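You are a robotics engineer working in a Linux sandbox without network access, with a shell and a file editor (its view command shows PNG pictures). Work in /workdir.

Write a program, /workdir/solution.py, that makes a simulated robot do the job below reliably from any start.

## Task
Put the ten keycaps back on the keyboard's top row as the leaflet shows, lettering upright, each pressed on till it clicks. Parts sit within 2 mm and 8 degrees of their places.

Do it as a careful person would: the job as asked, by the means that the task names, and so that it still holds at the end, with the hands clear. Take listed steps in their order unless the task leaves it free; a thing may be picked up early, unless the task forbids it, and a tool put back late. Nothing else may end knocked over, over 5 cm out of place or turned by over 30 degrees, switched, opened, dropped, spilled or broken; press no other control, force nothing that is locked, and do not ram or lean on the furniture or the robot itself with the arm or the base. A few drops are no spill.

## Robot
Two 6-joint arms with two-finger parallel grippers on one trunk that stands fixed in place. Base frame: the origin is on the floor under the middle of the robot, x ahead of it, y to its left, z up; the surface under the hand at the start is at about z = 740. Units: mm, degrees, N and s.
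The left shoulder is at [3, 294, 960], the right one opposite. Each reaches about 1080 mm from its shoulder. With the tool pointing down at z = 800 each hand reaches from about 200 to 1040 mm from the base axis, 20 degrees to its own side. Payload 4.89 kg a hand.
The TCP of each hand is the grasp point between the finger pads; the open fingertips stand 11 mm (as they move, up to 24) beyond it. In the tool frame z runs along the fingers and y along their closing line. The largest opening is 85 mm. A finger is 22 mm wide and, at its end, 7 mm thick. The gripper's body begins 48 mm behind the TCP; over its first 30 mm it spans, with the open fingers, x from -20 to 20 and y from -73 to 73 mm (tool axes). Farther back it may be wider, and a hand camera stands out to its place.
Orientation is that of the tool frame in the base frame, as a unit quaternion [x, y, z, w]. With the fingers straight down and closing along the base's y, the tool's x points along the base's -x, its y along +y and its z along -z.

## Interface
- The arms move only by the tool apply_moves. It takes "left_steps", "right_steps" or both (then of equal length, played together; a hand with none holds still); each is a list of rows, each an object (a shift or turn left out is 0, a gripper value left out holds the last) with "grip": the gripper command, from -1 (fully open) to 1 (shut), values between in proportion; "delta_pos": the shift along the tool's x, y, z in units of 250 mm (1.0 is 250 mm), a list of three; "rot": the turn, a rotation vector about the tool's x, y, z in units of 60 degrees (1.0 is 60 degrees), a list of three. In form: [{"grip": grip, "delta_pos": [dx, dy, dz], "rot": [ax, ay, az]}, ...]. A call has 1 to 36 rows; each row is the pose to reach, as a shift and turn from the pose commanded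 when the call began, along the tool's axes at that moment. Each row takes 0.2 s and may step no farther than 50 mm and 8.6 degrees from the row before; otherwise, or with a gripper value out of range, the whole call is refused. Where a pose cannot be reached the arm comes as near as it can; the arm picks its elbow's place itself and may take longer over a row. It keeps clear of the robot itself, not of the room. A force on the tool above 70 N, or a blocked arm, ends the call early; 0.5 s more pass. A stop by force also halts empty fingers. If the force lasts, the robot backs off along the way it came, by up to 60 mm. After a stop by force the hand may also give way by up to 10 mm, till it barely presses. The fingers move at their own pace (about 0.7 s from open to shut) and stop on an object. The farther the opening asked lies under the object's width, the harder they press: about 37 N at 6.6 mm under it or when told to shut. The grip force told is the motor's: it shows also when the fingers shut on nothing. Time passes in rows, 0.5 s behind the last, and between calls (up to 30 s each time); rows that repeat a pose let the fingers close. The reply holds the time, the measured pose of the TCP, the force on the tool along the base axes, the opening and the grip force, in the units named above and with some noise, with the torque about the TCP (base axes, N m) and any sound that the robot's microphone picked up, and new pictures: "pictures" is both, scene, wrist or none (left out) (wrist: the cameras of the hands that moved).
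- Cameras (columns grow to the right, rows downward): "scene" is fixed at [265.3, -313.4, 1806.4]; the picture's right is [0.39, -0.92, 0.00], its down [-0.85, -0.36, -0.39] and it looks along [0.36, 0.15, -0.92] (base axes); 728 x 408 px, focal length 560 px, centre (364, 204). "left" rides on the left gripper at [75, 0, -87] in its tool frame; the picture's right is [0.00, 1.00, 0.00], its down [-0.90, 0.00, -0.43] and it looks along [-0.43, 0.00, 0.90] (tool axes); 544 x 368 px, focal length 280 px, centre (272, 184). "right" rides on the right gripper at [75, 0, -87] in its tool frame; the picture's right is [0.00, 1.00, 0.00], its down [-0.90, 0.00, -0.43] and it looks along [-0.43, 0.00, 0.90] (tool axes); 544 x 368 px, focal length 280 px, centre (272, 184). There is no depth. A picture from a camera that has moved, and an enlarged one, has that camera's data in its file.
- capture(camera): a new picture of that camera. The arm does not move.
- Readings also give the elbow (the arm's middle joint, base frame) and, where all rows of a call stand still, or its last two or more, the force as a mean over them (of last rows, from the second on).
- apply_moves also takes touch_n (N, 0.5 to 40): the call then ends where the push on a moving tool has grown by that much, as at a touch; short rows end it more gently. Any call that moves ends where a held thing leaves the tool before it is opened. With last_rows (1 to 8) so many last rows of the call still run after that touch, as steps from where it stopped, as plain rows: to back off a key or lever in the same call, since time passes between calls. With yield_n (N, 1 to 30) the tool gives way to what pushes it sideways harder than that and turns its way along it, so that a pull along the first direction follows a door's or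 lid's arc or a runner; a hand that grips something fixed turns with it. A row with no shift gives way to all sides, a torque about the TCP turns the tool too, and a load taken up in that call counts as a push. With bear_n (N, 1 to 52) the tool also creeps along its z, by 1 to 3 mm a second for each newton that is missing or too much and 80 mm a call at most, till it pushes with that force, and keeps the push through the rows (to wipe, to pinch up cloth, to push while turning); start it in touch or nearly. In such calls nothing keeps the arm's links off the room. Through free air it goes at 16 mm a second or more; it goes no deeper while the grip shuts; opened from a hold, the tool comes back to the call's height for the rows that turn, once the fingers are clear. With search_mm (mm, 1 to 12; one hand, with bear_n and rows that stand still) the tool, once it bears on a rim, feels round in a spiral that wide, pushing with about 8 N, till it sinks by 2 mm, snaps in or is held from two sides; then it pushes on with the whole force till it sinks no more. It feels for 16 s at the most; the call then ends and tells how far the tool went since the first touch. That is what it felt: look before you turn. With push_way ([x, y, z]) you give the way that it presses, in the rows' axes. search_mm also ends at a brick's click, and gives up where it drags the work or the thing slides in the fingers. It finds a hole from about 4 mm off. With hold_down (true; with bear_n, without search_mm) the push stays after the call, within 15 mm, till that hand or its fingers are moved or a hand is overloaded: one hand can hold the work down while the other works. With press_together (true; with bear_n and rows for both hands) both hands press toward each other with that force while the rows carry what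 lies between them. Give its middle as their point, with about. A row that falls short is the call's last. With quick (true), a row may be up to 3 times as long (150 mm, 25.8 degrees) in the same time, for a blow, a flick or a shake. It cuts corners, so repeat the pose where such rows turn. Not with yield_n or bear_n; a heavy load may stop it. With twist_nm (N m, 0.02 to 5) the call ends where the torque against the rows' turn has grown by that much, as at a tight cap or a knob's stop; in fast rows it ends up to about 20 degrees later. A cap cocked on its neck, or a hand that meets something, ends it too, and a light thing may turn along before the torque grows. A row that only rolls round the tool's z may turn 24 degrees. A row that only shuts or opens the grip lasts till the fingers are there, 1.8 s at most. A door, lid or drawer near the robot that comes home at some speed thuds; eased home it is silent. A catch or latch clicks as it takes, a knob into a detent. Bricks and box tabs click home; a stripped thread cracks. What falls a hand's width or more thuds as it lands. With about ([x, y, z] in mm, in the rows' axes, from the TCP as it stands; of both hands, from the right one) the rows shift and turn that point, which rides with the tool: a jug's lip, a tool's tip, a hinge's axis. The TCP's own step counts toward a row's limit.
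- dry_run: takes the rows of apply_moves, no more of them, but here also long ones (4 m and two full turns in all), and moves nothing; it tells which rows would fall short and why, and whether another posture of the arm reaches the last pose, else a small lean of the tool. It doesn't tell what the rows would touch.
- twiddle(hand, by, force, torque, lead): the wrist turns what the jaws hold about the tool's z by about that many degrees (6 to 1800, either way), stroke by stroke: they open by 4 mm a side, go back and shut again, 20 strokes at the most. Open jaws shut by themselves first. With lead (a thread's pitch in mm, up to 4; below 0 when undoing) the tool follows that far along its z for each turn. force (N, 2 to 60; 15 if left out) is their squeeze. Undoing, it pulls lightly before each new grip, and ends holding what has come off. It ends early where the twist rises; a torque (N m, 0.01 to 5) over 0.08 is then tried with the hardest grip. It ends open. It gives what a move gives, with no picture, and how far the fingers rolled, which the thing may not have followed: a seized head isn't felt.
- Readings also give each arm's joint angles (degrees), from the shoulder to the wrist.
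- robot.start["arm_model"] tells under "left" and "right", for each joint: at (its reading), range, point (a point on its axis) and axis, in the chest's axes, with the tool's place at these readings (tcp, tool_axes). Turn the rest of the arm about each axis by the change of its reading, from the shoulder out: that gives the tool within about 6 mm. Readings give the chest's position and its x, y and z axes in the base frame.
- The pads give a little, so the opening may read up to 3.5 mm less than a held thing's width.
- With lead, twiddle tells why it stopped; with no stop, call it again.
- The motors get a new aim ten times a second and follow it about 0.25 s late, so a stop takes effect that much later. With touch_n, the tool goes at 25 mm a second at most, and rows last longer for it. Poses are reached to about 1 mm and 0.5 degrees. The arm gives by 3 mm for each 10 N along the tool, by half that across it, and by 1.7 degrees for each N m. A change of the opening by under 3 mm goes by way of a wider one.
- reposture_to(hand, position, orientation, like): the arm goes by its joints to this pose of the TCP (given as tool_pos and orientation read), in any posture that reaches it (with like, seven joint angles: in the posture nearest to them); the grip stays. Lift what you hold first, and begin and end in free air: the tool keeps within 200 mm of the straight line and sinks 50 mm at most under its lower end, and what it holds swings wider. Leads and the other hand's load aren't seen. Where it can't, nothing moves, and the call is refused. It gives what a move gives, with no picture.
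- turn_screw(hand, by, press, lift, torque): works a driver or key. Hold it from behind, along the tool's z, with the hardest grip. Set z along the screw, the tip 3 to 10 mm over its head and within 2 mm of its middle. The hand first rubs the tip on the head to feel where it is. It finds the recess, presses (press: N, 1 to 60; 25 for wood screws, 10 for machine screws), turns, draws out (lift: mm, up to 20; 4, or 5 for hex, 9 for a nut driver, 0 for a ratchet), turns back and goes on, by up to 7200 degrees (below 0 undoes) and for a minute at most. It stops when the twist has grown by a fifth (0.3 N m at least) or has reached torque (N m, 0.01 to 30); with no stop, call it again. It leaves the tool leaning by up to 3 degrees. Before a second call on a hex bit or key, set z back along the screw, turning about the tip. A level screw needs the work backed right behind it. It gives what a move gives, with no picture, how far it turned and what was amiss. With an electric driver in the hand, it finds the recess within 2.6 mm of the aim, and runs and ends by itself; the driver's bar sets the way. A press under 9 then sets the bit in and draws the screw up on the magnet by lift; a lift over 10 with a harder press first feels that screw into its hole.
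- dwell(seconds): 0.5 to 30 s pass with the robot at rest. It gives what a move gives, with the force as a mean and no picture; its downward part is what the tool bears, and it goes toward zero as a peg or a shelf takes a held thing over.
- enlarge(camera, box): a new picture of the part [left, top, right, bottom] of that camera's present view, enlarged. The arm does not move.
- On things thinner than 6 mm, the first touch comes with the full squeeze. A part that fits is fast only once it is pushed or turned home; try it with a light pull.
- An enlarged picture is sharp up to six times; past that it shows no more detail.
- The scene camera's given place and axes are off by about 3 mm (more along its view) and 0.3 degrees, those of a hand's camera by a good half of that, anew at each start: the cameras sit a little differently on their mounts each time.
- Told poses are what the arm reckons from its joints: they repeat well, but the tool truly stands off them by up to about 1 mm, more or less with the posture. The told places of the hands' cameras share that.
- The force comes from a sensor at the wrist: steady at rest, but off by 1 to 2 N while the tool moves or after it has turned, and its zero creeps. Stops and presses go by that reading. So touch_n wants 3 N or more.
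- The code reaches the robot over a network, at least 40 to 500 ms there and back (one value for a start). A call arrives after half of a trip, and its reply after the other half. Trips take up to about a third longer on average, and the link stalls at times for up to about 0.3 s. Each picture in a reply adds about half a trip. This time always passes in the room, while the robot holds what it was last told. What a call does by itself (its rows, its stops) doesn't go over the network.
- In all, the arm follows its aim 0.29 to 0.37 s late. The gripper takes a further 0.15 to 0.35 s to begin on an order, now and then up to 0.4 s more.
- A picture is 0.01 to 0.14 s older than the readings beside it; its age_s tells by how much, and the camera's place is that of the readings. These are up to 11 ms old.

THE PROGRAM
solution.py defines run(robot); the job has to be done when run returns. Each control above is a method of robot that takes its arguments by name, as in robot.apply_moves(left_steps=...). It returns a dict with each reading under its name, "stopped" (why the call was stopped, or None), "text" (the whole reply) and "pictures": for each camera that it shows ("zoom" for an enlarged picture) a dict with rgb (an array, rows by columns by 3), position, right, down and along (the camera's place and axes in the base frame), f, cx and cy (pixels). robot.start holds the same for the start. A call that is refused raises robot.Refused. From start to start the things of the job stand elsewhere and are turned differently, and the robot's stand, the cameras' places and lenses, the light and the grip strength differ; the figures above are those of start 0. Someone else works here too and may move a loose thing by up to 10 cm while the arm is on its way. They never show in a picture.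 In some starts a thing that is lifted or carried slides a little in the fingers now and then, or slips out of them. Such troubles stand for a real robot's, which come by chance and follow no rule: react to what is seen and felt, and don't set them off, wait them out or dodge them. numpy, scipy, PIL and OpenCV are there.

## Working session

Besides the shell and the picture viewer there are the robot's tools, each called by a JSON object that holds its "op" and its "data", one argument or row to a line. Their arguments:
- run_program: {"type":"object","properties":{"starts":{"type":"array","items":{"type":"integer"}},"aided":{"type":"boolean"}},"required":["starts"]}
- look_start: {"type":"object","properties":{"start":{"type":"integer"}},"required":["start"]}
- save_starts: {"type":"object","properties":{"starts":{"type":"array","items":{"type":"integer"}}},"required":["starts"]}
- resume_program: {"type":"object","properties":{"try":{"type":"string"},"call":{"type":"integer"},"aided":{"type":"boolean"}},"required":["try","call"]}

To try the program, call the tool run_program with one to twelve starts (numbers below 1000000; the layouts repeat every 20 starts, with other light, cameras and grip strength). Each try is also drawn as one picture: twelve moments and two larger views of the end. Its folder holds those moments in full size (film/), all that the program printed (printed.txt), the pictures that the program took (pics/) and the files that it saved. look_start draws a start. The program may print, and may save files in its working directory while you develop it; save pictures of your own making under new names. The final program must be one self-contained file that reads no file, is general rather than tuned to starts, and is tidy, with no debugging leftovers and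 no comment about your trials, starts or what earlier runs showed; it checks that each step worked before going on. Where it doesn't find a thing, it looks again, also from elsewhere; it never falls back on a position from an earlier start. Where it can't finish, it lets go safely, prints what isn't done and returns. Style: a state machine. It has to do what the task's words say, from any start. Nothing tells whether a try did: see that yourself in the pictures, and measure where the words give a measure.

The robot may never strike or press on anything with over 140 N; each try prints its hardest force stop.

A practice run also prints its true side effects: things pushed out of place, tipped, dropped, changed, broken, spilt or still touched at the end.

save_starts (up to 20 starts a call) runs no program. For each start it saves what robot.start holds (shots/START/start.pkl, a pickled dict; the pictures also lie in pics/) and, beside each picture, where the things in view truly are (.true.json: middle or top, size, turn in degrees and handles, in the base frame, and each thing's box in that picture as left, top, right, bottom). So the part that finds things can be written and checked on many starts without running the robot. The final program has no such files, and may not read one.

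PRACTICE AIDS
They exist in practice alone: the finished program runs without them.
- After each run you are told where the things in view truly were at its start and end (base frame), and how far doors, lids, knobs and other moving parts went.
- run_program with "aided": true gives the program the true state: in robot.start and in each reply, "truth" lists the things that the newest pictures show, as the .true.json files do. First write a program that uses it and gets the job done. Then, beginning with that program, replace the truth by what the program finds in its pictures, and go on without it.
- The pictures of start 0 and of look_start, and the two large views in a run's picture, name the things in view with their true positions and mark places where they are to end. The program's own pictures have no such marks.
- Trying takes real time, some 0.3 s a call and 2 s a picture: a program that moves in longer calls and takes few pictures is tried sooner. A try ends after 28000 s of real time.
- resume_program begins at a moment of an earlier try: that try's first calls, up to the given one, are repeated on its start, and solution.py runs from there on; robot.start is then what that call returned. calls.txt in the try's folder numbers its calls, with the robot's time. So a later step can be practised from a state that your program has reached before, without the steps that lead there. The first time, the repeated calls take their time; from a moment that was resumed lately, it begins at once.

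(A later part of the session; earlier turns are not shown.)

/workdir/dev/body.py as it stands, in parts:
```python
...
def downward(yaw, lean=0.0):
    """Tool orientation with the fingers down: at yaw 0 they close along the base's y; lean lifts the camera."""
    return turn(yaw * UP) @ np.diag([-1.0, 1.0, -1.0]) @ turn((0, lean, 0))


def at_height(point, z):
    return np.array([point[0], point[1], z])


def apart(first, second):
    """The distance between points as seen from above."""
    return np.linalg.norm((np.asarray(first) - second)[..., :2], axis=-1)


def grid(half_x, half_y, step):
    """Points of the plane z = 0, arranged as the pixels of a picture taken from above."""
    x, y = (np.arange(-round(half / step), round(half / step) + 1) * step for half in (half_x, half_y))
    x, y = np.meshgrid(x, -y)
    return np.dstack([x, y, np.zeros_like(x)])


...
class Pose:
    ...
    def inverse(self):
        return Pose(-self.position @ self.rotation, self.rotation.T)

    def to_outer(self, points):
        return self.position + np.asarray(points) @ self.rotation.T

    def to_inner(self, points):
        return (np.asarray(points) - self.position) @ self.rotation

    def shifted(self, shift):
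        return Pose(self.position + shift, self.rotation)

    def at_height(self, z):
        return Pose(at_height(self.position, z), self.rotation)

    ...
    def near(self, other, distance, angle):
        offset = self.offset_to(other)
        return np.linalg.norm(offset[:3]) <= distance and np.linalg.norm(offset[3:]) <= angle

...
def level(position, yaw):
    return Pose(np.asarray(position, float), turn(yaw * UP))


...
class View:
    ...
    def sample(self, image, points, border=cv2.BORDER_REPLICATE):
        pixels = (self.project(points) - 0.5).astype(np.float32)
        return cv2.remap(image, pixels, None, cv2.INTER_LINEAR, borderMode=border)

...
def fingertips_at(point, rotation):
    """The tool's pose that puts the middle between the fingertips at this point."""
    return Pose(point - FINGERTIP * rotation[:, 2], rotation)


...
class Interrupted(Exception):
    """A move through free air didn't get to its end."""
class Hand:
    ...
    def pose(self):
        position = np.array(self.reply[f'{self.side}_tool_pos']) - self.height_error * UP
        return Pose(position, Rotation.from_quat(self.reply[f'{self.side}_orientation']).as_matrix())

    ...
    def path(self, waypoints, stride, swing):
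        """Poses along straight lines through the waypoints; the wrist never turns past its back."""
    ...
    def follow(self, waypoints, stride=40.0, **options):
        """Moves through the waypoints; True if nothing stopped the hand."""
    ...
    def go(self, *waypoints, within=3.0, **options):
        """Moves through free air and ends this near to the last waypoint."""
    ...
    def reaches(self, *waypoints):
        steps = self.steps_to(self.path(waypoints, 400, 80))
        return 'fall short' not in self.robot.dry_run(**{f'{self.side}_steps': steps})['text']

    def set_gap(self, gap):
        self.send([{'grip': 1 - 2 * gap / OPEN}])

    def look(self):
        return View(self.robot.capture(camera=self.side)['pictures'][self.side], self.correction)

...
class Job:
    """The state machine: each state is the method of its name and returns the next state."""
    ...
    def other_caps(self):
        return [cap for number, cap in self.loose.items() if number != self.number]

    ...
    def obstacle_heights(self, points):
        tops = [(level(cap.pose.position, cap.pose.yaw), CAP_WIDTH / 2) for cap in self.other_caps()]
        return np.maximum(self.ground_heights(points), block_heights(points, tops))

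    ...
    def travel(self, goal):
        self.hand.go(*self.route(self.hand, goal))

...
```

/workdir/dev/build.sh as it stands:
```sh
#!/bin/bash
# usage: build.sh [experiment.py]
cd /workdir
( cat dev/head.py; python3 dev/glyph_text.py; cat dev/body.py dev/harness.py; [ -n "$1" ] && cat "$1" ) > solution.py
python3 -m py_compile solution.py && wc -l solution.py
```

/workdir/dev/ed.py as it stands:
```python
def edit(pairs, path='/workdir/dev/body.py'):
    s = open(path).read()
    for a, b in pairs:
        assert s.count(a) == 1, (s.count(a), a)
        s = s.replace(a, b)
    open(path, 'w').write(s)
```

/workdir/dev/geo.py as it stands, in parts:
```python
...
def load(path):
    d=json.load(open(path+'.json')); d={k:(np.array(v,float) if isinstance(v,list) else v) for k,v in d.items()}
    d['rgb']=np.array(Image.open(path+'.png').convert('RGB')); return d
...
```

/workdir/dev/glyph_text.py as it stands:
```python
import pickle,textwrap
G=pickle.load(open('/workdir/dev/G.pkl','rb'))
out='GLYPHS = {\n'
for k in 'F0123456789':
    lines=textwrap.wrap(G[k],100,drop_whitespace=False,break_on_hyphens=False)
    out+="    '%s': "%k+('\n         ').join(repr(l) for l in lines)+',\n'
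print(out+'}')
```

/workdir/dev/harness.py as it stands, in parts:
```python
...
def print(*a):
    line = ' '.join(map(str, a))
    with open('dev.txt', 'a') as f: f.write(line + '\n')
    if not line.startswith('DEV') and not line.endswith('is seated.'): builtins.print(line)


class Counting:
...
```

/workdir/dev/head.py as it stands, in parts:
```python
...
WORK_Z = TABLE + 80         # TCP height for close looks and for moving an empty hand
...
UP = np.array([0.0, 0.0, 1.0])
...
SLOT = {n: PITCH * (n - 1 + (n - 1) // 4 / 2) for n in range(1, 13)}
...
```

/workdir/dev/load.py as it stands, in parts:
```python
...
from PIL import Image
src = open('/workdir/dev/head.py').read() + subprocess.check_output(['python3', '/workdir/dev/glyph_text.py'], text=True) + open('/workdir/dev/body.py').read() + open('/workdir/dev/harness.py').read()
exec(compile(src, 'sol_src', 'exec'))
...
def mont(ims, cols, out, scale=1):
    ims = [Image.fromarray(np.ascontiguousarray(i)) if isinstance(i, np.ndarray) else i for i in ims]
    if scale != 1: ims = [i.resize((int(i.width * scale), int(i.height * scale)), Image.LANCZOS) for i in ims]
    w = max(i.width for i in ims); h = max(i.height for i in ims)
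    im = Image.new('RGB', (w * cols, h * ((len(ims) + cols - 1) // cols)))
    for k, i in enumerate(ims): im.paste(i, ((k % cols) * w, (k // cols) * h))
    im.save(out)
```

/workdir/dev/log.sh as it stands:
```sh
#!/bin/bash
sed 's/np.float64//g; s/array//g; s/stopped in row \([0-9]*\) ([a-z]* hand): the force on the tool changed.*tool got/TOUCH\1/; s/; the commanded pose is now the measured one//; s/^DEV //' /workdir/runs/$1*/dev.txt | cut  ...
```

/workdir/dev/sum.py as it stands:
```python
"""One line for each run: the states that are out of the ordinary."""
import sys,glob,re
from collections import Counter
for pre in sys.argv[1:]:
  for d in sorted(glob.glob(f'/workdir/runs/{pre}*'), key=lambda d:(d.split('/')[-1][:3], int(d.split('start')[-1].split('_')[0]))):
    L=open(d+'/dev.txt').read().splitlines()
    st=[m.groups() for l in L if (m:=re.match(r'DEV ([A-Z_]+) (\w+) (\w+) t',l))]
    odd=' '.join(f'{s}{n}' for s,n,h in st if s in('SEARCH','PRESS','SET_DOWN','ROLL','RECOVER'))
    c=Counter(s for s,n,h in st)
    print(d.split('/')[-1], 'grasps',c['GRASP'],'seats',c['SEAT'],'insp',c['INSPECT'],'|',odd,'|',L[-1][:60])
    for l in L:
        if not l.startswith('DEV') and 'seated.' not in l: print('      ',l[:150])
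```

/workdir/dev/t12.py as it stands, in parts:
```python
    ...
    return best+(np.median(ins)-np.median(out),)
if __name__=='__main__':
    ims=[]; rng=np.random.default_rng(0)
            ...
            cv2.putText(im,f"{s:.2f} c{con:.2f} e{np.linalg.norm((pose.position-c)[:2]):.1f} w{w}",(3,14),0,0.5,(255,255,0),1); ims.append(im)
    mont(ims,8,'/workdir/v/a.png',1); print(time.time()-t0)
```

```bash
cd /workdir && python3 - <<'E'
import sys; sys.path.insert(0,'/workdir/dev')
from ed import edit
edit([('''    def go(self, *waypoints, within=3.0, **options):
        """Moves through free air and ends this near to the last waypoint."""
        goal = waypoints[-1]
        for _ in range(3):
            if not self.follow(waypoints, **options):
                raise Interrupted(self.reply['stopped'])
            if self.pose.near(goal, within, within):
                return
            waypoints = [goal]
        if not self.pose.near(goal, within + 1, within + 1):
            raise Interrupted('the arm fell short')
''','''    def go(self, *waypoints, **options):
        """Moves through free air and makes sure that the hand has arrived."""
        for way in (waypoints, waypoints[-1:], waypoints[-1:]):
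            if not self.follow(way, **options):
                raise Interrupted(self.reply['stopped'])
            if self.pose.near(waypoints[-1], 2.5, 2.5):
                return
        raise Interrupted('the arm fell short')
'''),
("hand.go(over, within=0.5, stride=5.0, touch_n=6)\n        if","hand.go(over, stride=5.0, touch_n=6)\n        if"),
("hand.go(over, within=0.5, stride=5.0, touch_n=6)\n        hand.cl","hand.go(over, stride=5.0, touch_n=6)\n        hand.cl"),
("hand.go(over @ self.held.pose.inverse(), within=0.3)","hand.go(over @ self.held.pose.inverse())"),
])
E
dev/log.sh 019_start3 | sed -n '/^CARRY 10/,/^CARRY 9/p' | head -60; dev/log.sh 019_start3 | sed -n '/^SET_DOWN 4/,/^CARRY 4/p' | head -70; ls runs/019_start3/pics | tr '\n' ' ' | cut -c1-1500
```

```text
CARRY 10 left t 131.3 call 110
  skim [21, 21, 26, 34, 42, 42, 42, 42, 42, 42, 42, 42, 42, 42, 42, 42, 42, 42, 42, 42, 42, 42, 42, 42, 42, 42]
   left 135.4 [560.1 -76.7 807.3] [-4.2, -1.6, 1.7] 10.3 stopped in row 11 (left hand): the held thing left the tool None
CARRY was interrupted: stopped in row 11 (left hand): the held thing left the tool
RECOVER 10 left t 135.4 call 112
F10 has slipped out of the fingers.
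CHOOSE 10 left t None call 116
SEARCH 10 left t None call 116
  blob [560. -77. 764.] None
  blob [516. -39. 750.] (None, ([516.2, -36.2, 758. ]), 68, 1.0, 10.0)
  blob [ 522. -139.  750.] None
  blob [ 651. -158.  775.] None
  blob [ 653. -178.  775.] None
  blob [ 651. -196.  775.] None
  blob [ 677. -174.  775.] None
  blob [ 677. -195.  775.] None
  blob [679.  39. 775.] None
  blob [657.  71. 775.] (None, ([647. ,  66.6, 788. ]), 92, 0.674, 15.5)
  blob [514. 103. 750.] None
  blob [686. 119. 750.] None
CHOOSE 10 right t None call 132
  grasps [(-22, 0, 0.1), (-22, 0, 1.1), (-22, 0, 1.7)]
APPROACH 10 right t None call 133
  cap (None, ([516.5, -37.6, 758. ]), 68.0, 0.0, 0.997, 13.0, ([-1.2, -0.8,  0. ,  0. ,  0. ,  0. ]))
  grasps [(-22, 0, 0.1), (-22, 0, 1.1), (-22, 0, 1.7)]
GRASP 10 right t None call 136
  depth 16.5 tip [516.9 -37.4 741.6] -22 0 [0.0, 0.0, -0.4]
  gap 18.0 25.3 [-0.3, -0.1, -0.2]
SET_DOWN 10 right t 172.9 call 143
  skim [21, 21, 21, 21, 21, 21, 21, 21, 21, 21, 21, 21]
   right 182.5 [480.1 -64.9 765.6] [0.0, -0.6, 0.3] 18.0 TOUCH21 None
CHOOSE 10 right t 186.0 call 148
  grasps [(90, 32, 9.2)]
APPROACH 10 left t None call 150
  cap (None, ([479.7, -65.1, 758. ]), -0.0, 0.0, 0.997, 13.0, ([-0. , -0.4,  0. ,  0. ,  0. ,  0.2]))
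  grasps [(90, 32, 9.2)]
GRASP 10 left t None call 153
  depth 17.8 tip [480.1 -65.  746.1] 90 32 [0.1, -0.3, 0.1]
  gap 18.0 25.9 [-0.7, -0.4, 0.0]
ROLL 10 left t 212.6 call 162
   left 220.5 [479.6 -46.9 764.3] [0.4, 0.2, 0.9] 18.0 TOUCH13 None
  rolled [479.6 -65.4 748.7] 18.0
CHOOSE 10 left t 226.3 call 168
  grasps [(90, 32, 9.2)]
APPROACH 10 left t None call 169
  cap (10, ([479.3, -61.5, 750.7]), 89.9, 1.3, 0.997, 18.0, ([-0.3,  3.9, -7.3, -1.2,  0.7, 89.8]))
CHOOSE 10 left t None call 171
  grasps [(90, 0, 0.4), (90, 0, 1.0), (90, 0, 1.4), (90, 0, 2.4), (0, 0, 2.9), (-90, 0, 3.0)]
APPROACH 10 right t None call 173
  cap (10, ([479.3, -61.2, 749.8]), 89.8, 0.4, 0.998, 18.0, ([ 0.3,  0. , -0.9,  0.2, -0.9, -0.1]))
  grasps [(90, 0, 0.3), (90, 0, 0.9), (90, 0, 1.3), (90, 0, 2.3), (0, 0, 2.6), (-90, 0, 2.9)]
GRASP 10 right t None call 176
  depth 7.6 tip [479.  -66.1 742.3] 90 0 [0.3, -0.6, 0.0]
  gap 17.3 20.9 [0.0, 0.3, 0.6]
CARRY 10 right t 247.9 call 181
  skim [22, 22, 22, 22, 22, 22, 27, 35, 43, 43, 43, 43, 43, 43, 43, 43, 43, 43, 43, 43, 43, 43, 43, 43, 43, 43, 43, 43, 43, 43]
  held [-4.31 -1.41 17.04] [-0.004 -0.004 -1.   ] 0.3 0.995
  neighbour 12 [ 0.02 -1.15  0.26  0.22  0.05  0.03]
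SEAT 10 right t None call 186
  held [-4.34 -1.35 16.55] [-0.009 -0.003 -1.   ] 0.3 0.994
SET_DOWN 4 right t 595.6 call 390
  skim [42, 43, 43, 43, 43, 43, 43, 43, 43, 43, 43, 43, 35, 27, 22, 22, 22]
   right 601.5 [479.4 -64.6 784.9] [0.1, -1.1, -0.3] 10.3 stopped in row 17 (right hand): the held thing left the tool None
SET_DOWN was interrupted: stopped in row 17 (right hand): the held thing left the tool
RECOVER 4 right t 601.5 call 392
F4 has slipped out of the fingers.
CHOOSE 4 right t None call 396
SEARCH 4 right t None call 396
  blob [480. -65. 750.] None
  blob [485. -35. 750.] (None, ([484.8, -31.4, 758. ]), 152, 1.0, 18.0)
  blob [ 570. -195.  775.] None
  blob [515. 103. 750.] None
CHOOSE 4 right t None call 403
  grasps [(-28, 0, 0.1), (-118, 0, 0.4), (-28, 0, 1.1), (62, 0, 1.2), (-118, 0, 1.4), (-28, 0, 1.7)]
APPROACH 4 left t None call 405
  cap (None, ([484.3, -32.4, 758. ]), 152.0, 0.0, 1.0, 18.0, ([-0. ,  1.2,  0. ,  0. ,  0. ,  0. ]))
  grasps [(-28, 0, 0.1), (-118, 0, 0.4), (-28, 0, 1.1), (62, 0, 1.2), (-118, 0, 1.4), (-28, 0, 1.7)]
GRASP 4 left t None call 408
  depth 16.2 tip [483.8 -32.6 741.8] -28 0 [0.0, 0.2, -0.1]
  gap 17.5 26.3 [-0.4, 0.7, 1.9]
SET_DOWN 4 left t 636.6 call 416
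  skim [21, 21, 21, 21, 21, 21, 21, 21, 21, 21, 21]
   left 647.0 [479.6 -65.5 766.2] [0.2, -0.5, 1.6] 17.5 TOUCH3 None
CHOOSE 4 left t 650.5 call 422
  grasps [(90, 32, 9.2)]
APPROACH 4 left t None call 423
  cap (None, ([480. , -65.4, 758. ]), -0.0, 0.0, 1.0, 18.0, ([  0.4,  -0. ,   0. ,   0. ,   0. , -89.5]))
  grasps [(90, 32, 9.2)]
GRASP 4 left t None call 427
  depth 15.9 tip [479.5 -64.6 747.9] 90 32 [0.2, 0.4, 0.1]
  gap 18.0 24.8 [0.0, 0.3, 0.3]
ROLL 4 left t 677.5 call 436
   left 685.5 [480.4 -46.6 764.3] [0.1, -0.4, 1.0] 18.0 TOUCH14 None
  rolled [480.3 -65.1 748.7] 18.0
CHOOSE 4 left t 691.4 call 442
  grasps [(90, 32, 9.2)]
APPROACH 4 left t None call 443
  cap (None, ([479.9, -67.1, 758. ]), -0.0, 0.0, 0.988, 10.0, ([-0.4, -2. ,  0. ,  0. ,  0. ,  0. ]))
  grasps [(90, 32, 9.2)]
GRASP 4 left t None call 446
  depth 15.6 tip [480.4 -67.5 748.3] 90 32 [-0.8, 0.0, -0.3]
  gap 18.0 25.6 [-0.4, 0.0, -0.7]
ROLL 4 left t 712.4 call 455
   left 720.3 [480.1 -47.2 764.3] [0.3, -0.2, 0.6] 18.0 TOUCH13 None
  rolled [480.1 -65.8 748.8] 18.0
CHOOSE 4 left t 726.1 call 461
  grasps [(90, 32, 9.2)]
APPROACH 4 left t None call 462
  cap (4, ([478.9, -63.9, 750.1]), 0.5, 4.1, 0.996, 18.0, ([-1.3,  1.9, -7.9,  4. ,  0.9,  0.5]))
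CHOOSE 4 left t None call 464
  grasps [(0, 0, 1.4), (0, 0, 2.4), (91, 0, 3.1), (0, 0, 4.0), (-89, 0, 4.1), (91, 0, 4.1)]
APPROACH 4 right t None call 466
  cap (4, ([479.5, -64. , 748. ]), 0.5, 1.0, 0.997, 18.0, ([ 0.7, -0.3, -2.1, -3.4, -1.7,  0. ]))
  grasps [(0, 0, 1.3), (0, 0, 2.3), (0, 0, 3.9), (90, 0, 4.2), (-90, 0, 5.2), (90, 0, 5.2)]
GRASP 4 right t None call 469
  depth 6.7 tip [474.6 -64.5 741.5] 1 0 [-0.1, -0.5, 0.4]
  gap 17.3 20.9 [0.2, 0.1, 0.2]
CARRY 4 right t 747.7 call 475
000_left.json 000_left.png 000_right.json 000_right.png 000_scene.json 000_scene.png 007_left.json 007_left.png 012_right.json 012_right.png 016_right.json 016_right.png 019_right.json 019_right.png 023_right.json 023_right.png 038_left.json 038_left.png 042_left.json 042_left.png 045_left.json 045_left.png 049_left.json 049_left.png 064_right.json 064_right.png 065_zoom.json 065_zoom.png 066_zoom.json 066_zoom.png 067_zoom.json 067_zoom.png 069_zoom.json 069_zoom.png 070_zoom.json 070_zoom.png 075_left.json 075_left.png 076_zoom.json 076_zoom.png 079_left.json 079_left.png 080_zoom.json 080_zoom.png 081_zoom.json 081_zoom.png 082_zoom.json 082_zoom.png 086_left.json 086_left.png 087_zoom.json 087_zoom.png 088_zoom.json 088_zoom.png 089_zoom.json 089_zoom.png 090_zoom.json 090_zoom.png 095_right.json 095_right.png 096_zoom.json 096_zoom.png 099_right.json 099_right.png 103_right.json 103_right.png 119_zoom.json 119_zoom.png 136_left.json 136_left.png 141_right.json 141_right.png 142_zoom.json 142_zoom.png 143_zoom.json 143_zoom.png 144_zoom.json 144_zoom.png 145_zoom.json 145_zoom.png 146_zoom.json 146_zoom.png 147_zoom.json 147_zoom.png 148_zoom.json 148_zoom.png 149_zoom.json 149_zoom.png 150_zoom.json 150_zoom.png 151_zoom.json 151_zoom.png 152_zoom.json 152_zoom.png 153_zoom.json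 153_zoom.png 157_zoom.json 157_zoom.png 178_zoom.json 178_zoom.png 199_zoom.json 199_zoom.png 204_zoom.json 204_zoom.png 215_zoom.json 215_zoom.png 216_zoom.json 216_zoom.png 218_zoom.json 218_zo
```

```bash
cd /workdir && cat > dev/inject.py <<'E'


WORDS = 'zero one two three four five six seven eight nine ten'.split()
PLACES = ['keys', 'lane', 'lane', 'lane', 'slot', 'front', 'back', 'tray', 'caps', 'end']
_skim, _outline = Job.skim, find_outline
_state = {'drops': Counter(), 'rng': None, 'job': None, 'truth': {}}

def skim_and_drop(job, goal):
    rng, hand = _state['rng'], job.hand
    if _state['drops'][job.number] >= 1 or job.held.number is None or rng.random() > 0.8:
        return _skim(job, goal)
    _state['drops'][job.number] += 1
    kind = rng.choice(PLACES)
    x = {'keys': (rng.uniform(-40, 230), rng.uniform(-110, -25)), 'lane': (rng.uniform(-40, 230), rng.uniform(-25, 8)),
         'slot': (SLOT[job.number] + rng.uniform(-10, 25), rng.uniform(-18, 8)), 'front': (rng.uniform(-40, 230), rng.uniform(-145, -125)),
         'back': (rng.uniform(-40, 230), rng.uniform(18, 35)), 'tray': (95 + rng.choice([-1, 1]) * rng.uniform(175, 215), rng.uniform(-140, -20)),
         'end': (95 + rng.choice([-1, 1]) * rng.uniform(150, 172), rng.uniform(-120, 10))}.get(kind)
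    if x is None:
        near = [job.row.to_inner(c.pose.position)[:2] for c in job.other_caps()]
        near = [p for p in near if p[1] < 0 and abs(p[0] - 95) < 220] or [np.array([95, -200])]
        x = near[rng.integers(len(near))] + rng.uniform(-14, 14, 2)
    p = job.row.to_outer((*x, 0))
    floor = float(job.obstacle_heights(p + grid(15, 15, 5)).max())
    up = Pose(at_height(p, WORK_Z + 30), downward(90))
    lean = fingertips_at(at_height(p, floor + rng.uniform(18, 34)), downward(90 + rng.uniform(-20, 20), rng.uniform(46, 57)))
    if not hand.reaches(up, lean.shifted(30 * UP), lean):
        return _skim(job, goal)
    job.travel(up)
    hand.go(lean.shifted(30 * UP), lean)
    hand.set_gap(30)
    hand.go(lean.shifted(40 * UP), up)
    hand.look()
    print('INJECT', job.number, kind, np.round(x), '->', describe(job))
    raise Interrupted('injected')

def describe(job):
    t = _state['truth'].get(f'function {WORDS[job.number]} keycap')
    return t and (job.row.to_inner(t['centre']).round().tolist(), 'z', t['centre'][2], 'tilt', t['tilt'], 'yaw', t['yaw'])

def logged_outline(view, around, reach):
    logged_outline.raw = True
    cap = _outline(view, around, reach)
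    job = _state['job']
    near = [(apart(t['centre'], cap.pose.position), k, t) for k, t in _state['truth'].items() if 'keycap' in k and 'function' in k]
    d, k, t = min(near, key=lambda r: r[0], default=(99, '', None))
    with open('outlines.pkl', 'ab') as f:
        pickle.dump(dict(view=view, around=around, reach=reach, score=cap.match, contrast=cap.contrast, pos=cap.pose.position, d=d, truth=t, row=job.row, seated=set(job.seated), number=job.number), f)
    return cap if accept_outline(cap.match, cap.contrast) else None

def accept_outline(score, contrast):
    return score > 0.45 and contrast > 0.25

class Watching(Counting):
    def __getattr__(self, name):
        f = Counting.__getattr__(self, name)
        def call(**k):
            r = f(**k)
            if name in ('capture', 'enlarge'): _state['truth'].update({t['name']: t for t in r.get('truth', [])})
            return r
        return call

_choose = Job.choose
def choose_logged(job):
    if job.number and job.number not in job.seated: print('DEV   truth', describe(job))
    return _choose(job)

def install(job):
    global find_outline
    _state['job'] = job
    _state['rng'] = np.random.default_rng(int(job.robot.start['pictures']['scene']['rgb'].sum()) if 'scene' in job.robot.start['pictures'] else 1)
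    Job.skim, Job.choose = skim_and_drop, choose_logged
    find_outline = logged_outline

def run(robot):
    job = Job(Watching(robot))
    install(job)
    job.run()
E
python3 - <<'E'
import sys; sys.path.insert(0,'/workdir/dev')
from ed import edit
edit([("    if not line.startswith('DEV') and not line.endswith('is seated.'): builtins.print(line)","    if line.startswith(('All', 'Not')): builtins.print(line)")], '/workdir/dev/harness.py')
edit([("if not l.startswith('DEV') and 'seated.' not in l:","if not l.startswith('DEV') and 'seated.' not in l and 'injected' not in l and 'has slipped' not in l:"),
("l[:150]","l.replace('; the commanded pose is now the measured one','')[:150]")], '/workdir/dev/sum.py')
E
dev/build.sh dev/inject.py
```

```text
1312 solution.py
```

{"op": "run_program", "data": {
  "starts": [1,7],
  "aided": true
}}

```text
start 1: the program ran to its end; ended at 2799 s after 2252 calls; force stops 0; side effects: none; picture: runs/021_start1/film.png
truly, at the start (base frame, mm): function one keycap middle [398.0, 45.0, 745.0], turned 32.0 degrees; function two keycap middle [469.0, 6.0, 745.0], turned -45.0 degrees; function three keycap middle [367.0, 3.0, 745.0], turned -3.0 degrees; function four keycap middle [697.0, -25.0, 745.0], turned 74.0 degrees; function five keycap middle [681.0, -254.0, 745.0], turned -34.0 degrees; function six keycap middle [509.0, 414.0, 749.0], turned -116.0 degrees; function seven keycap middle [477.0, 156.0, 745.0], turned 7.0 degrees; function eight keycap middle [601.0, -209.0, 749.0], turned -115.0 degrees; function nine keycap middle [698.0, 77.0, 745.0], turned 152.0 degrees; function ten keycap middle [742.0, 272.0, 745.0], turned -80.0 degrees; black keycap tray middle [574.0, 356.0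, 744.0], turned -86.0 degrees; grey keycap tray middle [542.0, -237.0, 744.0], turned -99.0 degrees; metal keyboard middle [580.0, 35.0, 755.0], turned -90.0 degrees; leaflet middle [859.0, 19.0, 873.0], turned -87.0 degrees; calculator middle [870.0, 455.0, 750.0], turned -78.0 degrees
truly, at the end (base frame, mm): function one keycap middle [632.0, 130.0, 765.0], turned -90.0 degrees; function two keycap middle [663.0, 74.0, 745.0], turned 47.0 degrees; function three keycap middle [632.0, 92.0, 765.0], turned -90.0 degrees; function four keycap middle [632.0, 73.0, 765.0], turned -86.0 degrees; function five keycap middle [632.0, 45.0, 765.0], turned -90.0 degrees; function six keycap middle [632.0, 26.0, 765.0], turned -90.0 degrees; function seven keycap middle [547.0, -141.0, 749.0], turned 67.0 degrees; function eight keycap middle [633.0, -13.0, 765.0], turned -90.0 degrees; function nine keycap middle [633.0, -41.0, 765.0], turned -90.0 degrees; function ten keycap middle [496.0, 187.0, 748.0], turned 82.0 degrees; grey keycap tray middle [542.0, -237.0, 744.0], turned -99.0 degrees; black keycap tray middle [574.0, 356.0, 744.0], turned -86.0 degrees
Not done: F2, F7, F10 not seated.

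start 7: the program ran to its end; ended at 1561 s after 969 calls; force stops 0; side effects: none; picture: runs/021_start7/film.png
truly, at the start (base frame, mm): function one keycap middle [711.0, 282.0, 749.0], turned -116.0 degrees; function two keycap middle [734.0, -45.0, 745.0], turned 82.0 degrees; function three keycap middle [807.0, -413.0, 745.0], turned -67.0 degrees; function four keycap middle [413.0, -179.0, 745.0], turned 3.0 degrees; function five keycap middle [546.0, -405.0, 749.0], turned -50.0 degrees; function six keycap middle [746.0, 222.0, 749.0], turned -6.0 degrees; function seven keycap middle [790.0, 108.0, 745.0], turned 122.0 degrees; function eight keycap middle [519.0, -171.0, 745.0], turned 12.0 degrees; function nine keycap middle [436.0, 22.0, 745.0], turned 38.0 degrees; function ten keycap middle [498.0, -112.0, 745.0], turned 62.0 degrees; black keycap tray middle [695.0, 236.0, 744.0], turned -99.0 degrees; grey keycap tray middle [522.0, -357.0, 744.0], turned -78.0 degrees; metal keyboard middle [630.0, -65.0, 755.0], turned -90.0 degrees; leaflet middle [894.0, -164.0, 873.0], turned -88.0 degrees; latte mug middle [940.0, -475.0, 807.0], turned -60.0 degrees; calculator middle [920.0, 355.0, 750.0], turned -78.0 degrees
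truly, at the end (base frame, mm): function one keycap middle [681.0, 31.0, 765.0], turned -90.0 degrees; function two keycap middle [682.0, 12.0, 765.0], turned -89.0 degrees; function three keycap middle [682.0, -7.0, 765.0], turned -89.0 degrees; function four keycap middle [682.0, -26.0, 765.0], turned -90.0 degrees; function five keycap middle [682.0, -55.0, 765.0], turned -90.0 degrees; function six keycap middle [682.0, -74.0, 765.0], turned -90.0 degrees; function seven keycap middle [682.0, -93.0, 765.0], turned -90.0 degrees; function eight keycap middle [682.0, -112.0, 765.0], turned -90.0 degrees; function nine keycap middle [682.0, -141.0, 765.0], turned -90.0 degrees; function ten keycap middle [682.0, -160.0, 765.0], turned -90.0 degrees; grey keycap tray middle [522.0, -357.0, 744.0], turned -78.0 degrees; black keycap tray middle [695.0, 236.0, 744.0], turned -99.0 degrees; metal keyboard middle [629.0, -65.0, 755.0], turned -90.0 degrees
All ten keycaps are seated.
```

```bash
cd /workdir && python3 dev/sum.py 021 | cut -c1-900; dev/log.sh 021_start1 | sed -n '/^INJECT 10/,/^INJECT 9/p' | grep -vE "blob.*None$|truth|^CHOOSE" | head -50
```

```text
021_start1 grasps 72 seats 7 insp 2 | RECOVER10 SEARCH10 SEARCH10 SEARCH10 SEARCH10 SEARCH10 SEARCH10 SEARCH10 RECOVER9 SEARCH9 SET_DOWN9 SEARCH9 SEARCH9 SEARCH9 SEARCH9 SEARCH9 RECOVER7 SEARCH7 SEARCH7 SEARCH7 SEARCH7 SEARCH7 SEARCH7 SEARCH7 RECOVER6 SEARCH6 SET_DOWN6 ROLL6 RECOVER5 SEARCH5 SET_DOWN5 ROLL5 ROLL5 SET_DOWN5 RECOVER4 SEARCH4 SET_DOWN4 SEARCH4 SEARCH4 SEARCH4 SEARCH4 SEARCH4 SEARCH4 RECOVER2 SEARCH2 SEARCH10 SEARCH10 ROLL10 ROLL10 SEARCH10 ROLL10 SEARCH10 SEARCH10 SET_DOWN9 SEARCH7 SEARCH7 SEARCH7 SEARCH7 SEARCH7 SEARCH7 SEARCH7 PRESS4 | Not done: F2, F7, F10 not seated.
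       INJECT 10 front [ -19. -127.] -> ([-57.0, -137.0, -22.0], 'z', 748.0, 'tilt', 97, 'yaw', 82.0)
       INJECT 9 lane [112. -10.] -> ([130.0, -16.0, -7.0], 'z', 763.0, 'tilt', 94, 'yaw', -96.0)
       INJECT 7 end [ 250. -109.] -> ([271.0, -87.0, -21.0], 'z', 749.0, 'tilt', 94, 'yaw', 67.0)
       INJECT 6 caps [ 115. -156.] -> ([93.0, -165.0, -22.0], 'z', 748.0, 'tilt', 97, 'yaw', 92.0)
       INJECT 5 keys [224. -28.] -> ([384.0, 47.0, -25.0], 'z', 745.0, 'tilt', 0, 'yaw', -34.0)
       INJECT 4 lane [204. -15.] -> ([204.0, -16.0, -8.0], 'z', 762.0, 'tilt', 97, 'yaw', 1.0)
       INJECT 2 back [44. 33.] -> ([56.0, 30.0, -25.0], 'z', 745.0, 'tilt', 0, 'yaw', 47.0)
021_start7 grasps 39 seats 10 insp 1 | RECOVER10 SEARCH10 SET_DOWN10 ROLL10 ROLL10 ROLL10 RECOVER7 SEARCH7 SET_DOWN7 ROLL7 ROLL7 ROLL7 RECOVER6 SEARCH6 SET_DOWN6 ROLL6 ROLL6 RECOVER5 SEARCH5 SET_DOWN5 ROLL5 ROLL5 RECOVER4 SEARCH4 SET_DOWN4 ROLL4 ROLL4 ROLL4 SET_DOWN3 RECOVER3 SEARCH3 PRESS3 RECOVER2 SEARCH2 RECOVER1 SEARCH1 SET_DOWN1 ROLL1 ROLL1 RECOVER1 SEARCH1 | All ten keycaps are seated.
       INJECT 10 caps [ 203. -271.] -> ([181.0, -268.0, -22.0], 'z', 748.0, 'tilt', 97, 'yaw', -17.0)
       INJECT 7 slot [130.   6.] -> ([61.0, 69.0, -21.0], 'z', 749.0, 'tilt', 94, 'yaw', -63.0)
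       INJECT 6 lane [160. -24.] -> ([169.0, -15.0, -7.0], 'z', 763.0, 'tilt', 94, 'yaw', 93.0)
       INJECT 5 caps [ 203. -258.] -> ([194.0, -246.0, -25.0], 'z', 745.0, 'tilt', 180, 'yaw', -143.0)
       INJECT 4 end [247. -23.] -> ([277.0, 33.0, -22.0], 'z', 748.0, 'tilt', 97, 'yaw', -8.0)
       INJECT 3 back [-1. 30.] -> ([10.0, 35.0, -25.0], 'z', 745.0, 'tilt', 0, 'yaw', -15.0)
       INJECT 2 caps [ 102. -190.] -> ([107.0, -185.0, -25.0], 'z', 745.0, 'tilt', 0, 'yaw', 143.0)
       INJECT 1 slot [15. -1.] -> ([-0.0, 49.0, -25.0], 'z', 745.0, 'tilt', 180, 'yaw', 90.0)
       ROLL was interrupted: stopped in row 14 (left hand): the held thing left the tool
INJECT 10 front [ -19. -127.] -> ([-57.0, -137.0, -22.0], 'z', 748.0, 'tilt', 97, 'yaw', 82.0)
CARRY was interrupted: injected
RECOVER 10 left t None call 113
F10 has slipped out of the fingers.
SEARCH 10 left t None call 117
  blob [497. 186. 750.] (None, ([496.8, 187.1, 758. ]), 172, 1.0, 10.0)
  blob [631.  65. 775.] (None, ([635.4,  58.6, 772. ]), 108, 0.451, 20.5)
  blob [631. -16. 775.] (None, ([635.9, -26.6, 772. ]), 108, 0.468, 20.5)
  grasps [(82, 0, 32.2), (82, 0, 33.2), (-98, 0, 33.2), (82, 0, 33.8), (-98, 0, 33.8)]
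APPROACH 10 left t None call 134
  cap (None, ([495.9, 186.8, 758. ]), 172.0, 0.0, 0.996, 13.0, ([0.8, 0.4, 0. , 0. , 0. , 0. ]))
  grasps [(82, 0, 32.2), (82, 0, 33.2), (-98, 0, 33.2), (82, 0, 33.8), (-98, 0, 33.8)]
GRASP 10 left t None call 137
  depth -13.1 tip [496.2 186.7 771.1] 82 0 [-0.4, -0.1, 0.3]
  grasps [(82, 0, 36.2), (82, 0, 37.2), (-98, 0, 37.2), (82, 0, 37.8), (-98, 0, 37.8)]
APPROACH 10 left t None call 145
  cap (None, ([496.6, 186.3, 758. ]), 172.0, 0.0, 0.991, 13.0, ([-0.8,  0.4,  0. ,  0. ,  0. ,  0. ]))
  grasps [(82, 0, 36.2), (82, 0, 37.2), (-98, 0, 37.2), (82, 0, 37.8), (-98, 0, 37.8)]
GRASP 10 left t None call 149
  depth -13.4 tip [496.1 186.2 771.4] 82 0 [-0.1, 0.0, -0.1]
  grasps [(82, 0, 40.2), (82, 0, 41.2), (-98, 0, 41.2), (82, 0, 41.8), (-98, 0, 41.8)]
APPROACH 10 left t None call 158
  cap (None, ([496.2, 186.4, 758. ]), 172.0, 0.0, 0.996, 13.0, ([0.4, 0. , 0. , 0. , 0. , 0. ]))
  grasps [(82, 0, 40.2), (82, 0, 41.2), (-98, 0, 41.2), (82, 0, 41.8), (-98, 0, 41.8)]
GRASP 10 left t None call 162
  depth -13.3 tip [495.4 186.4 771.3] 82 0 [0.0, 0.2, 0.1]
SEARCH 10 left t 231.2 call 170
  blob [497. 186. 750.] (None, ([496.4, 187.1, 758. ]), 172, 1.0, 10.0)
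  blob [631.  65. 775.] (None, ([635.2,  58.6, 772. ]), 108, 0.466, 20.5)
  blob [631. -16. 775.] (None, ([635.3, -26.8, 772. ]), 108, 0.45, 20.5)
  grasps [(18, 0, 9.1), (18, 0, 9.9), (18, 30, 10.5), (18, 30, 12.7), (18, 30, 14.9)]
APPROACH 10 left t None call 185
  cap None
SEARCH 10 left t None call 187
  blob [498. 186. 750.] (None, ([496.4, 187.2, 758. ]), 172, 1.0, 10.0)
  blob [632. -16. 775.] (None, ([636. , -27.5, 772. ]), 4, 0.468, 18.0)
  grasps [(-86, 0, 5.6), (-86, 0, 6.6), (94, 0, 6.6), (-86, 0, 7.2), (94, 0, 7.2), (4, 0, 8.3)]
APPROACH 10 right t None call 203
  cap None
SEARCH 10 right t None call 205
  blob [496. 187. 750.] (None, ([496.5, 187.2, 758. ]), 172, 1.0, 10.0)
  blob [633. -15. 775.] (None, ([634.5, -15.5, 775. ]), 0, 0.475, 20.5)
  grasps [(90, 0, 2.3), (90, 0, 3.3), (-90, 0, 3.3), (90, 0, 3.9), (-90, 0, 3.9), (90, 30, 6.0)]
APPROACH 10 right t None call 224
  cap None
SEARCH 10 right t None call 226
  blob [498. 187. 750.] (None, ([496.9, 187. , 758. ]), 172, 1.0, 10.0)
  blob [496. 187. 750.] (None, ([496.3, 186.9, 758. ]), 172, 1.0, 10.0)
  blob [633.  64. 775.] (None, ([634.9,  58.4, 772. ]), 108, 0.461, 20.5)
  blob [633. -16. 775.] (None, ([634.6, -15.9, 775. ]), 0, 0.48, 20.5)
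```

```bash
cd /workdir && cat > dev/case.sh <<'E'
#!/bin/bash
# case.sh RUN N [lines]
/workdir/dev/log.sh $1 ${4:-150} | sed -n "/^INJECT $2 /,\$p" | grep -vE "blob.*None$|^CHOOSE|injected|^RECOVER|slipped|^APPROACH|^GRASP" | sed 's/  */ /g' | awk '!(/grasps/ && last ~ /cap \(/ && 0) {print; last=$0}' | head -${3:-24}
E
chmod +x dev/case.sh; for n in 9 7 4 2; do dev/case.sh 021_start1 $n 20; echo; done
```

```text
INJECT 9 lane [112. -10.] -> ([130.0, -16.0, -7.0], 'z', 763.0, 'tilt', 94, 'yaw', -96.0)
 truth ([130.0, -16.0, -7.0], 'z', 763.0, 'tilt', 94, 'yaw', -96.0)
SEARCH 9 left t None call 425
 blob [617. 1. 775.] (None, ([617.6, -0.6, 772. ]), 84, 0.991, 10.0)
 truth ([130.0, -16.0, -7.0], 'z', 763.0, 'tilt', 94, 'yaw', -96.0)
 grasps [(-6, 30, 9.0), (-6, 30, 16.5), (-6, 0, 17.5), (-6, 30, 17.6), (-6, 0, 18.1)]
 cap (None, ([616.5, 0.7, 772. ]), 84.0, 0.0, 0.986, 10.0, ([1.2, 1.2, 0. , 0. , 0. , 0. ]))
 grasps [(-6, 30, 9.9), (-6, 30, 16.5), (-6, 0, 17.5), (-6, 0, 18.1), (-6, 30, 22.0)]
 depth 9.4 tip [628.7 -0.2 768.1] -6 30 [-0.6, 0.7, -0.3]
 gap 18.1 20.8 [0.1, 0.5, -0.3]
SET_DOWN 9 right t 447.0 call 452
 skim [56, 56, 56, 57, 57, 57, 57, 57, 55, 52, 50, 49, 45, 37, 29, 28, 28]
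 right 457.5 [442.3 96.3 773.1] [0.1, 0.1, 0.8] 18.1 TOUCH21 None
 truth ([130.0, -16.0, -7.0], 'z', 763.0, 'tilt', 94, 'yaw', -96.0)
 grasps [(90, 32, 9.2)]
 cap None
 truth ([4.0, -190.0, -25.0], 'z', 745.0, 'tilt', 180, 'yaw', 179.0)
SEARCH 9 left t None call 462
 blob [622. 10. 775.] (None, ([625.2, 8.4, 772. ]), 176, 0.474, 15.5)
 blob [620. 27. 775.] (None, ([625.1, 27.8, 772. ]), 176, 0.479, 15.5)

INJECT 7 end [ 250. -109.] -> ([271.0, -87.0, -21.0], 'z', 749.0, 'tilt', 94, 'yaw', 67.0)
 truth ([271.0, -87.0, -21.0], 'z', 749.0, 'tilt', 94, 'yaw', 67.0)
SEARCH 7 left t None call 694
 blob [ 547. -140. 750.] (None, ([ 547.6, -139.4, 758. ]), 68, 0.996, 13.0)
 blob [ 679. -252. 750.] (None, ([ 678.5, -251.2, 758. ]), 56, 0.928, 20.5)
 blob [633. 132. 775.] (None, ([635.8, 144. , 775. ]), 88, 0.526, 13.0)
 blob [605. 165. 775.] (None, ([598. , 162.1, 788. ]), 88, 0.711, 15.5)
 truth ([271.0, -87.0, -21.0], 'z', 749.0, 'tilt', 94, 'yaw', 67.0)
 grasps [(-22, 0, 21.8), (-22, 0, 32.0), (-22, 0, 33.6)]
 cap (None, ([ 548.1, -140.4, 758. ]), 68.0, 0.0, 0.999, 10.0, ([-0.8, -0.8, 0. , 0. , 0. , 0. ]))
 grasps [(-22, 0, 21.8), (-22, 0, 32.0), (-22, 0, 33.6)]
 depth -1.8 tip [ 552.6 -142.8 759.8] -22 0 [0.3, 0.0, -0.4]
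 truth ([271.0, -87.0, -21.0], 'z', 749.0, 'tilt', 94, 'yaw', 67.0)
 grasps [(-22, 0, 25.8), (-22, 0, 36.0), (-22, 0, 37.6)]
 cap (None, ([ 548. , -140.4, 758. ]), 68.0, 0.0, 0.999, 10.0, ([-0., -0., 0., 0., 0., 0.]))
 grasps [(-22, 0, 25.8), (-22, 0, 36.0), (-22, 0, 37.6)]
 depth -1.9 tip [ 552.7 -142. 759.9] -22 0 [-0.3, -0.5, 0.1]
 truth ([271.0, -87.0, -21.0], 'z', 749.0, 'tilt', 94, 'yaw', 67.0)
 grasps [(-22, 0, 29.8), (-22, 0, 40.0), (-22, 0, 41.6)]
 cap (None, ([ 548. , -140.4, 758. ]), 68.0, 0.0, 0.998, 10.0, ([-0., -0., 0., 0., 0., 0.]))

INJECT 4 lane [204. -15.] -> ([204.0, -16.0, -8.0], 'z', 762.0, 'tilt', 97, 'yaw', 1.0)
 truth ([204.0, -16.0, -8.0], 'z', 762.0, 'tilt', 97, 'yaw', 1.0)
SEARCH 4 right t None call 1156
 blob [618. -73. 764.] (None, ([617.9, -73.3, 772. ]), 92, 0.973, 10.0)
 blob [618. -74. 775.] (None, ([618.1, -73.6, 772. ]), 92, 0.972, 10.0)
 blob [614. 165. 775.] (None, ([617.8, 172.5, 772. ]), 112, 0.534, 10.0)
 truth ([204.0, -16.0, -8.0], 'z', 762.0, 'tilt', 97, 'yaw', 1.0)
 grasps [(2, 30, 14.9), (2, 30, 16.4), (2, 0, 17.5), (2, 30, 17.6), (2, 0, 18.1)]
 cap (None, ([617.5, -74.1, 772. ]), 92.0, 0.0, 0.943, 10.0, ([-0.8, 0.4, 0. , 0. , 0. , 0. ]))
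 grasps [(2, 30, 14.9), (2, 30, 15.3), (2, 0, 17.5), (2, 30, 17.6), (2, 0, 18.1)]
 depth 6.6 tip [625.8 -73.6 770.9] 2 30 [0.3, 0.2, 0.2]
 gap 18.1 14.3 [-0.2, -0.7, 0.4]
SET_DOWN 4 right t 1398.1 call 1181
 skim [60, 60, 60, 60, 61, 61, 61, 61, 61, 59, 57, 56, 54, 53, 50, 42, 35, 34, 32, 32]
 right 1410.6 [441.1 102.6 777.6] [0.4, 0.0, 0.1] 18.1 TOUCH3 None
 truth ([204.0, -16.0, -8.0], 'z', 762.0, 'tilt', 97, 'yaw', 1.0)
 grasps [(90, 32, 9.2)]
 cap None
 truth ([55.0, -193.0, -25.0], 'z', 745.0, 'tilt', 180, 'yaw', 88.0)
SEARCH 4 left t None call 1191

INJECT 2 back [44. 33.] -> ([56.0, 30.0, -25.0], 'z', 745.0, 'tilt', 0, 'yaw', 47.0)
 truth ([56.0, 30.0, -25.0], 'z', 745.0, 'tilt', 0, 'yaw', 47.0)
SEARCH 2 right t None call 1475
 blob [667. 86. 750.] (2, ([664. , 74.1, 748.3]), 47, 0.996, 18.0)
 truth ([56.0, 30.0, -25.0], 'z', 745.0, 'tilt', 0, 'yaw', 47.0)
 grasps [(-43, 0, 21.8), (47, 0, 27.9), (47, 0, 36.5), (47, 0, 37.1), (47, 0, 37.5), (47, 0, 38.5)]
 cap (2, ([664.3, 74. , 749.2]), 46.7, 0.5, 0.998, 18.0, ([ 0.1, -0.3, 0.9, -0.5, 0.3, 0. ]))
 grasps [(47, 0, 19.9), (-43, 0, 20.6), (47, 0, 35.3), (47, 0, 35.9), (47, 0, 36.3), (47, 0, 37.3)]
 depth -5.8 tip [670.4 80.2 755.1] 47 0 [0.2, -0.3, 0.4]
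 truth ([56.0, 30.0, -25.0], 'z', 745.0, 'tilt', 0, 'yaw', 47.0)
 grasps [(-43, 0, 20.6), (47, 0, 23.9), (-43, 0, 37.6), (-43, 0, 39.2), (-133, 0, 39.6), (-133, 0, 40.2)]
 cap (2, ([664.2, 74. , 749.2]), 46.6, 0.2, 0.998, 18.0, ([-0. , 0.1, -0. , -0.3, 0.1, -0.1]))
 grasps [(-43, 0, 20.6), (47, 0, 23.8), (-43, 0, 37.6), (47, 0, 39.2), (-133, 0, 39.5), (-133, 0, 40.1)]
 depth -5.9 tip [668.4 70.7 755.1] -43 0 [0.1, 0.2, 0.0]
 truth ([56.0, 30.0, -25.0], 'z', 745.0, 'tilt', 0, 'yaw', 47.0)
 grasps [(47, 0, 23.8), (-43, 0, 24.6), (47, 0, 39.2), (47, 0, 39.8), (47, 0, 40.2), (47, 0, 41.2)]
 cap (2, ([664.1, 74.6, 749.1]), 46.7, 0.2, 0.997, 18.0, ([ 0.4, 0.5, -0.1, -0.1, -0.1, 0. ]))
 grasps [(-43, 0, 24.7), (47, 0, 28.7), (47, 0, 39.3), (47, 0, 39.9), (47, 0, 40.3), (47, 0, 41.3)]
 depth -6.2 tip [667.6 70.3 755.4] -44 0 [0.3, 0.4, 0.5]
 truth ([56.0, 30.0, -25.0], 'z', 745.0, 'tilt', 0, 'yaw', 47.0)
```

```bash
cd /workdir && cat > dev/t13.py <<'E'
import sys; sys.path.insert(0,'/workdir/dev')
from load import *
def recs(pattern):
    out=[]
    for p in sorted(glob.glob(pattern)):
        f=open(p,'rb')
        while True:
            try: out.append(dict(pickle.load(f),run=p.split('/')[-2]))
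            except EOFError: break
    return out
if __name__=='__main__':
    R=recs(f'/workdir/runs/{sys.argv[1]}*/outlines.pkl')
    T=[r for r in R if r['d']<5]; F=[r for r in R if r['d']>14]
    print(len(R),len(T),len(F))
    for name,L in (('true',T),('false',F)):
        for close in (0,1):
            M=[r for r in L if (r['view'].pose.position[2]<1000)==close]
            if M: print(name,'close' if close else 'far',len(M),'score',np.percentile([r['score'] for r in M],[0,2,10,50,90,98,100]).round(2),'contrast',np.percentile([r['contrast'] for r in M],[0,2,10,50,90,98,100]).round(2))
    def show(L,k):
        seen=[];ims=[]
        for r in L:
            if any(np.linalg.norm(r['pos']-p)<5 for p in seen): continue
            seen.append(r['pos']); v=r['view']
            im=v.sample(v.rgb,level(r['pos'],-90).to_outer(grid(24,24,0.3))).copy()
            cv2.putText(im,f"{r['score']:.2f} c{r['contrast']:.2f} z{v.pose.position[2]:.0f}",(3,14),0,0.45,(255,255,0),1); ims.append(im)
            if len(ims)==k: break
        return ims
    mont(show(sorted([r for r in F if r['contrast']>0.15],key=lambda r:-r['score']),16)+show(sorted(T,key=lambda r:r['score']),8),8,'/workdir/v/a.png')
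E
python3 dev/t13.py 021
```

```text
(no output)
```

View /workdir/v/a.png

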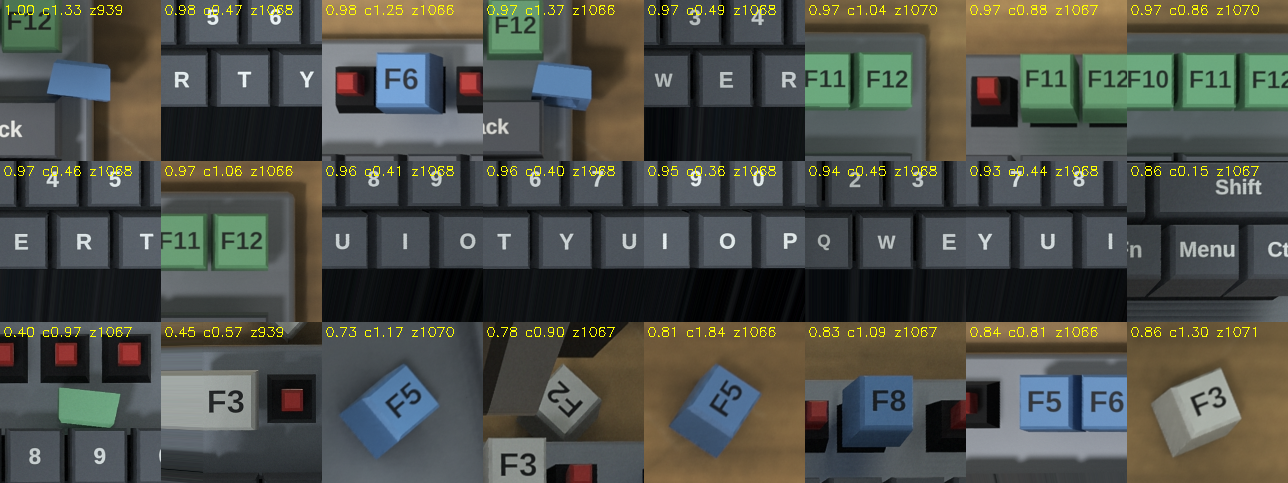

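```bash
cd /workdir && echo "import builtins; print = builtins.print" >> dev/load.py && rm -f dev.txt && python3 dev/t13.py 021; python3 - <<'E'
import sys; sys.path.insert(0,'/workdir/dev')
from t12 import *
find=find_outline
import load
load.find_outline.raw=True
rng=np.random.default_rng(0); out=[]
for r in (7,9,13,18):
    L=pickle.load(open(f'/workdir/runs/016_start{r}/strays.pkl','rb'))
    for n,t,v in L['top']:
        c=np.array(t['centre']); cap=load.find_outline(v,c+np.r_[rng.uniform(-4,4,2),4],10)
        out.append((round(float(cap.contrast),2),round(cap.match,2),n,c[2],t['tilt']))
print(sorted(out)[:12]); print(sorted(out,key=lambda o:o[1])[:5])
E
```

```text
896 360 519
true far 317 score [0.4  0.84 0.88 0.97 1.   1.   1.  ] contrast [0.51 0.61 0.87 1.18 1.95 1.99 2.01]
true close 43 score [0.45 0.86 0.99 1.   1.   1.   1.  ] contrast [0.49 0.56 1.1  1.41 1.8  1.86 1.88]
false far 495 score [0.25 0.26 0.34 0.5  0.95 0.97 0.98] contrast [-0.93 -0.    0.08  0.82  1.    1.38  1.52]
false close 24 score [0.31 0.32 0.35 0.44 0.72 0.95 1.  ] contrast [-0.12 -0.05  0.09  0.65  1.09  1.24  1.33]
[(0.32, 0.92, 1, 775.0, 0), (0.4, 0.88, 9, 762.0, 97), (0.44, 0.63, 10, 766.0, 124), (0.46, 0.99, 2, 749.0, 180), (0.47, 0.99, 4, 749.0, 180), (0.5, 0.96, 4, 775.0, 180), (0.54, 0.53, 4, 766.0, 84), (0.58, 0.86, 3, 762.0, 97), (0.59, 0.99, 4, 753.0, 94), (0.79, 0.95, 7, 764.0, 45), (0.81, 0.97, 6, 764.0, 56), (1.03, 0.98, 3, 748.0, 97)]
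[(0.54, 0.53, 4, 766.0, 84), (0.44, 0.63, 10, 766.0, 124), (0.58, 0.86, 3, 762.0, 97), (0.4, 0.88, 9, 762.0, 97), (1.04, 0.92, 6, 763.0, 19)]
```

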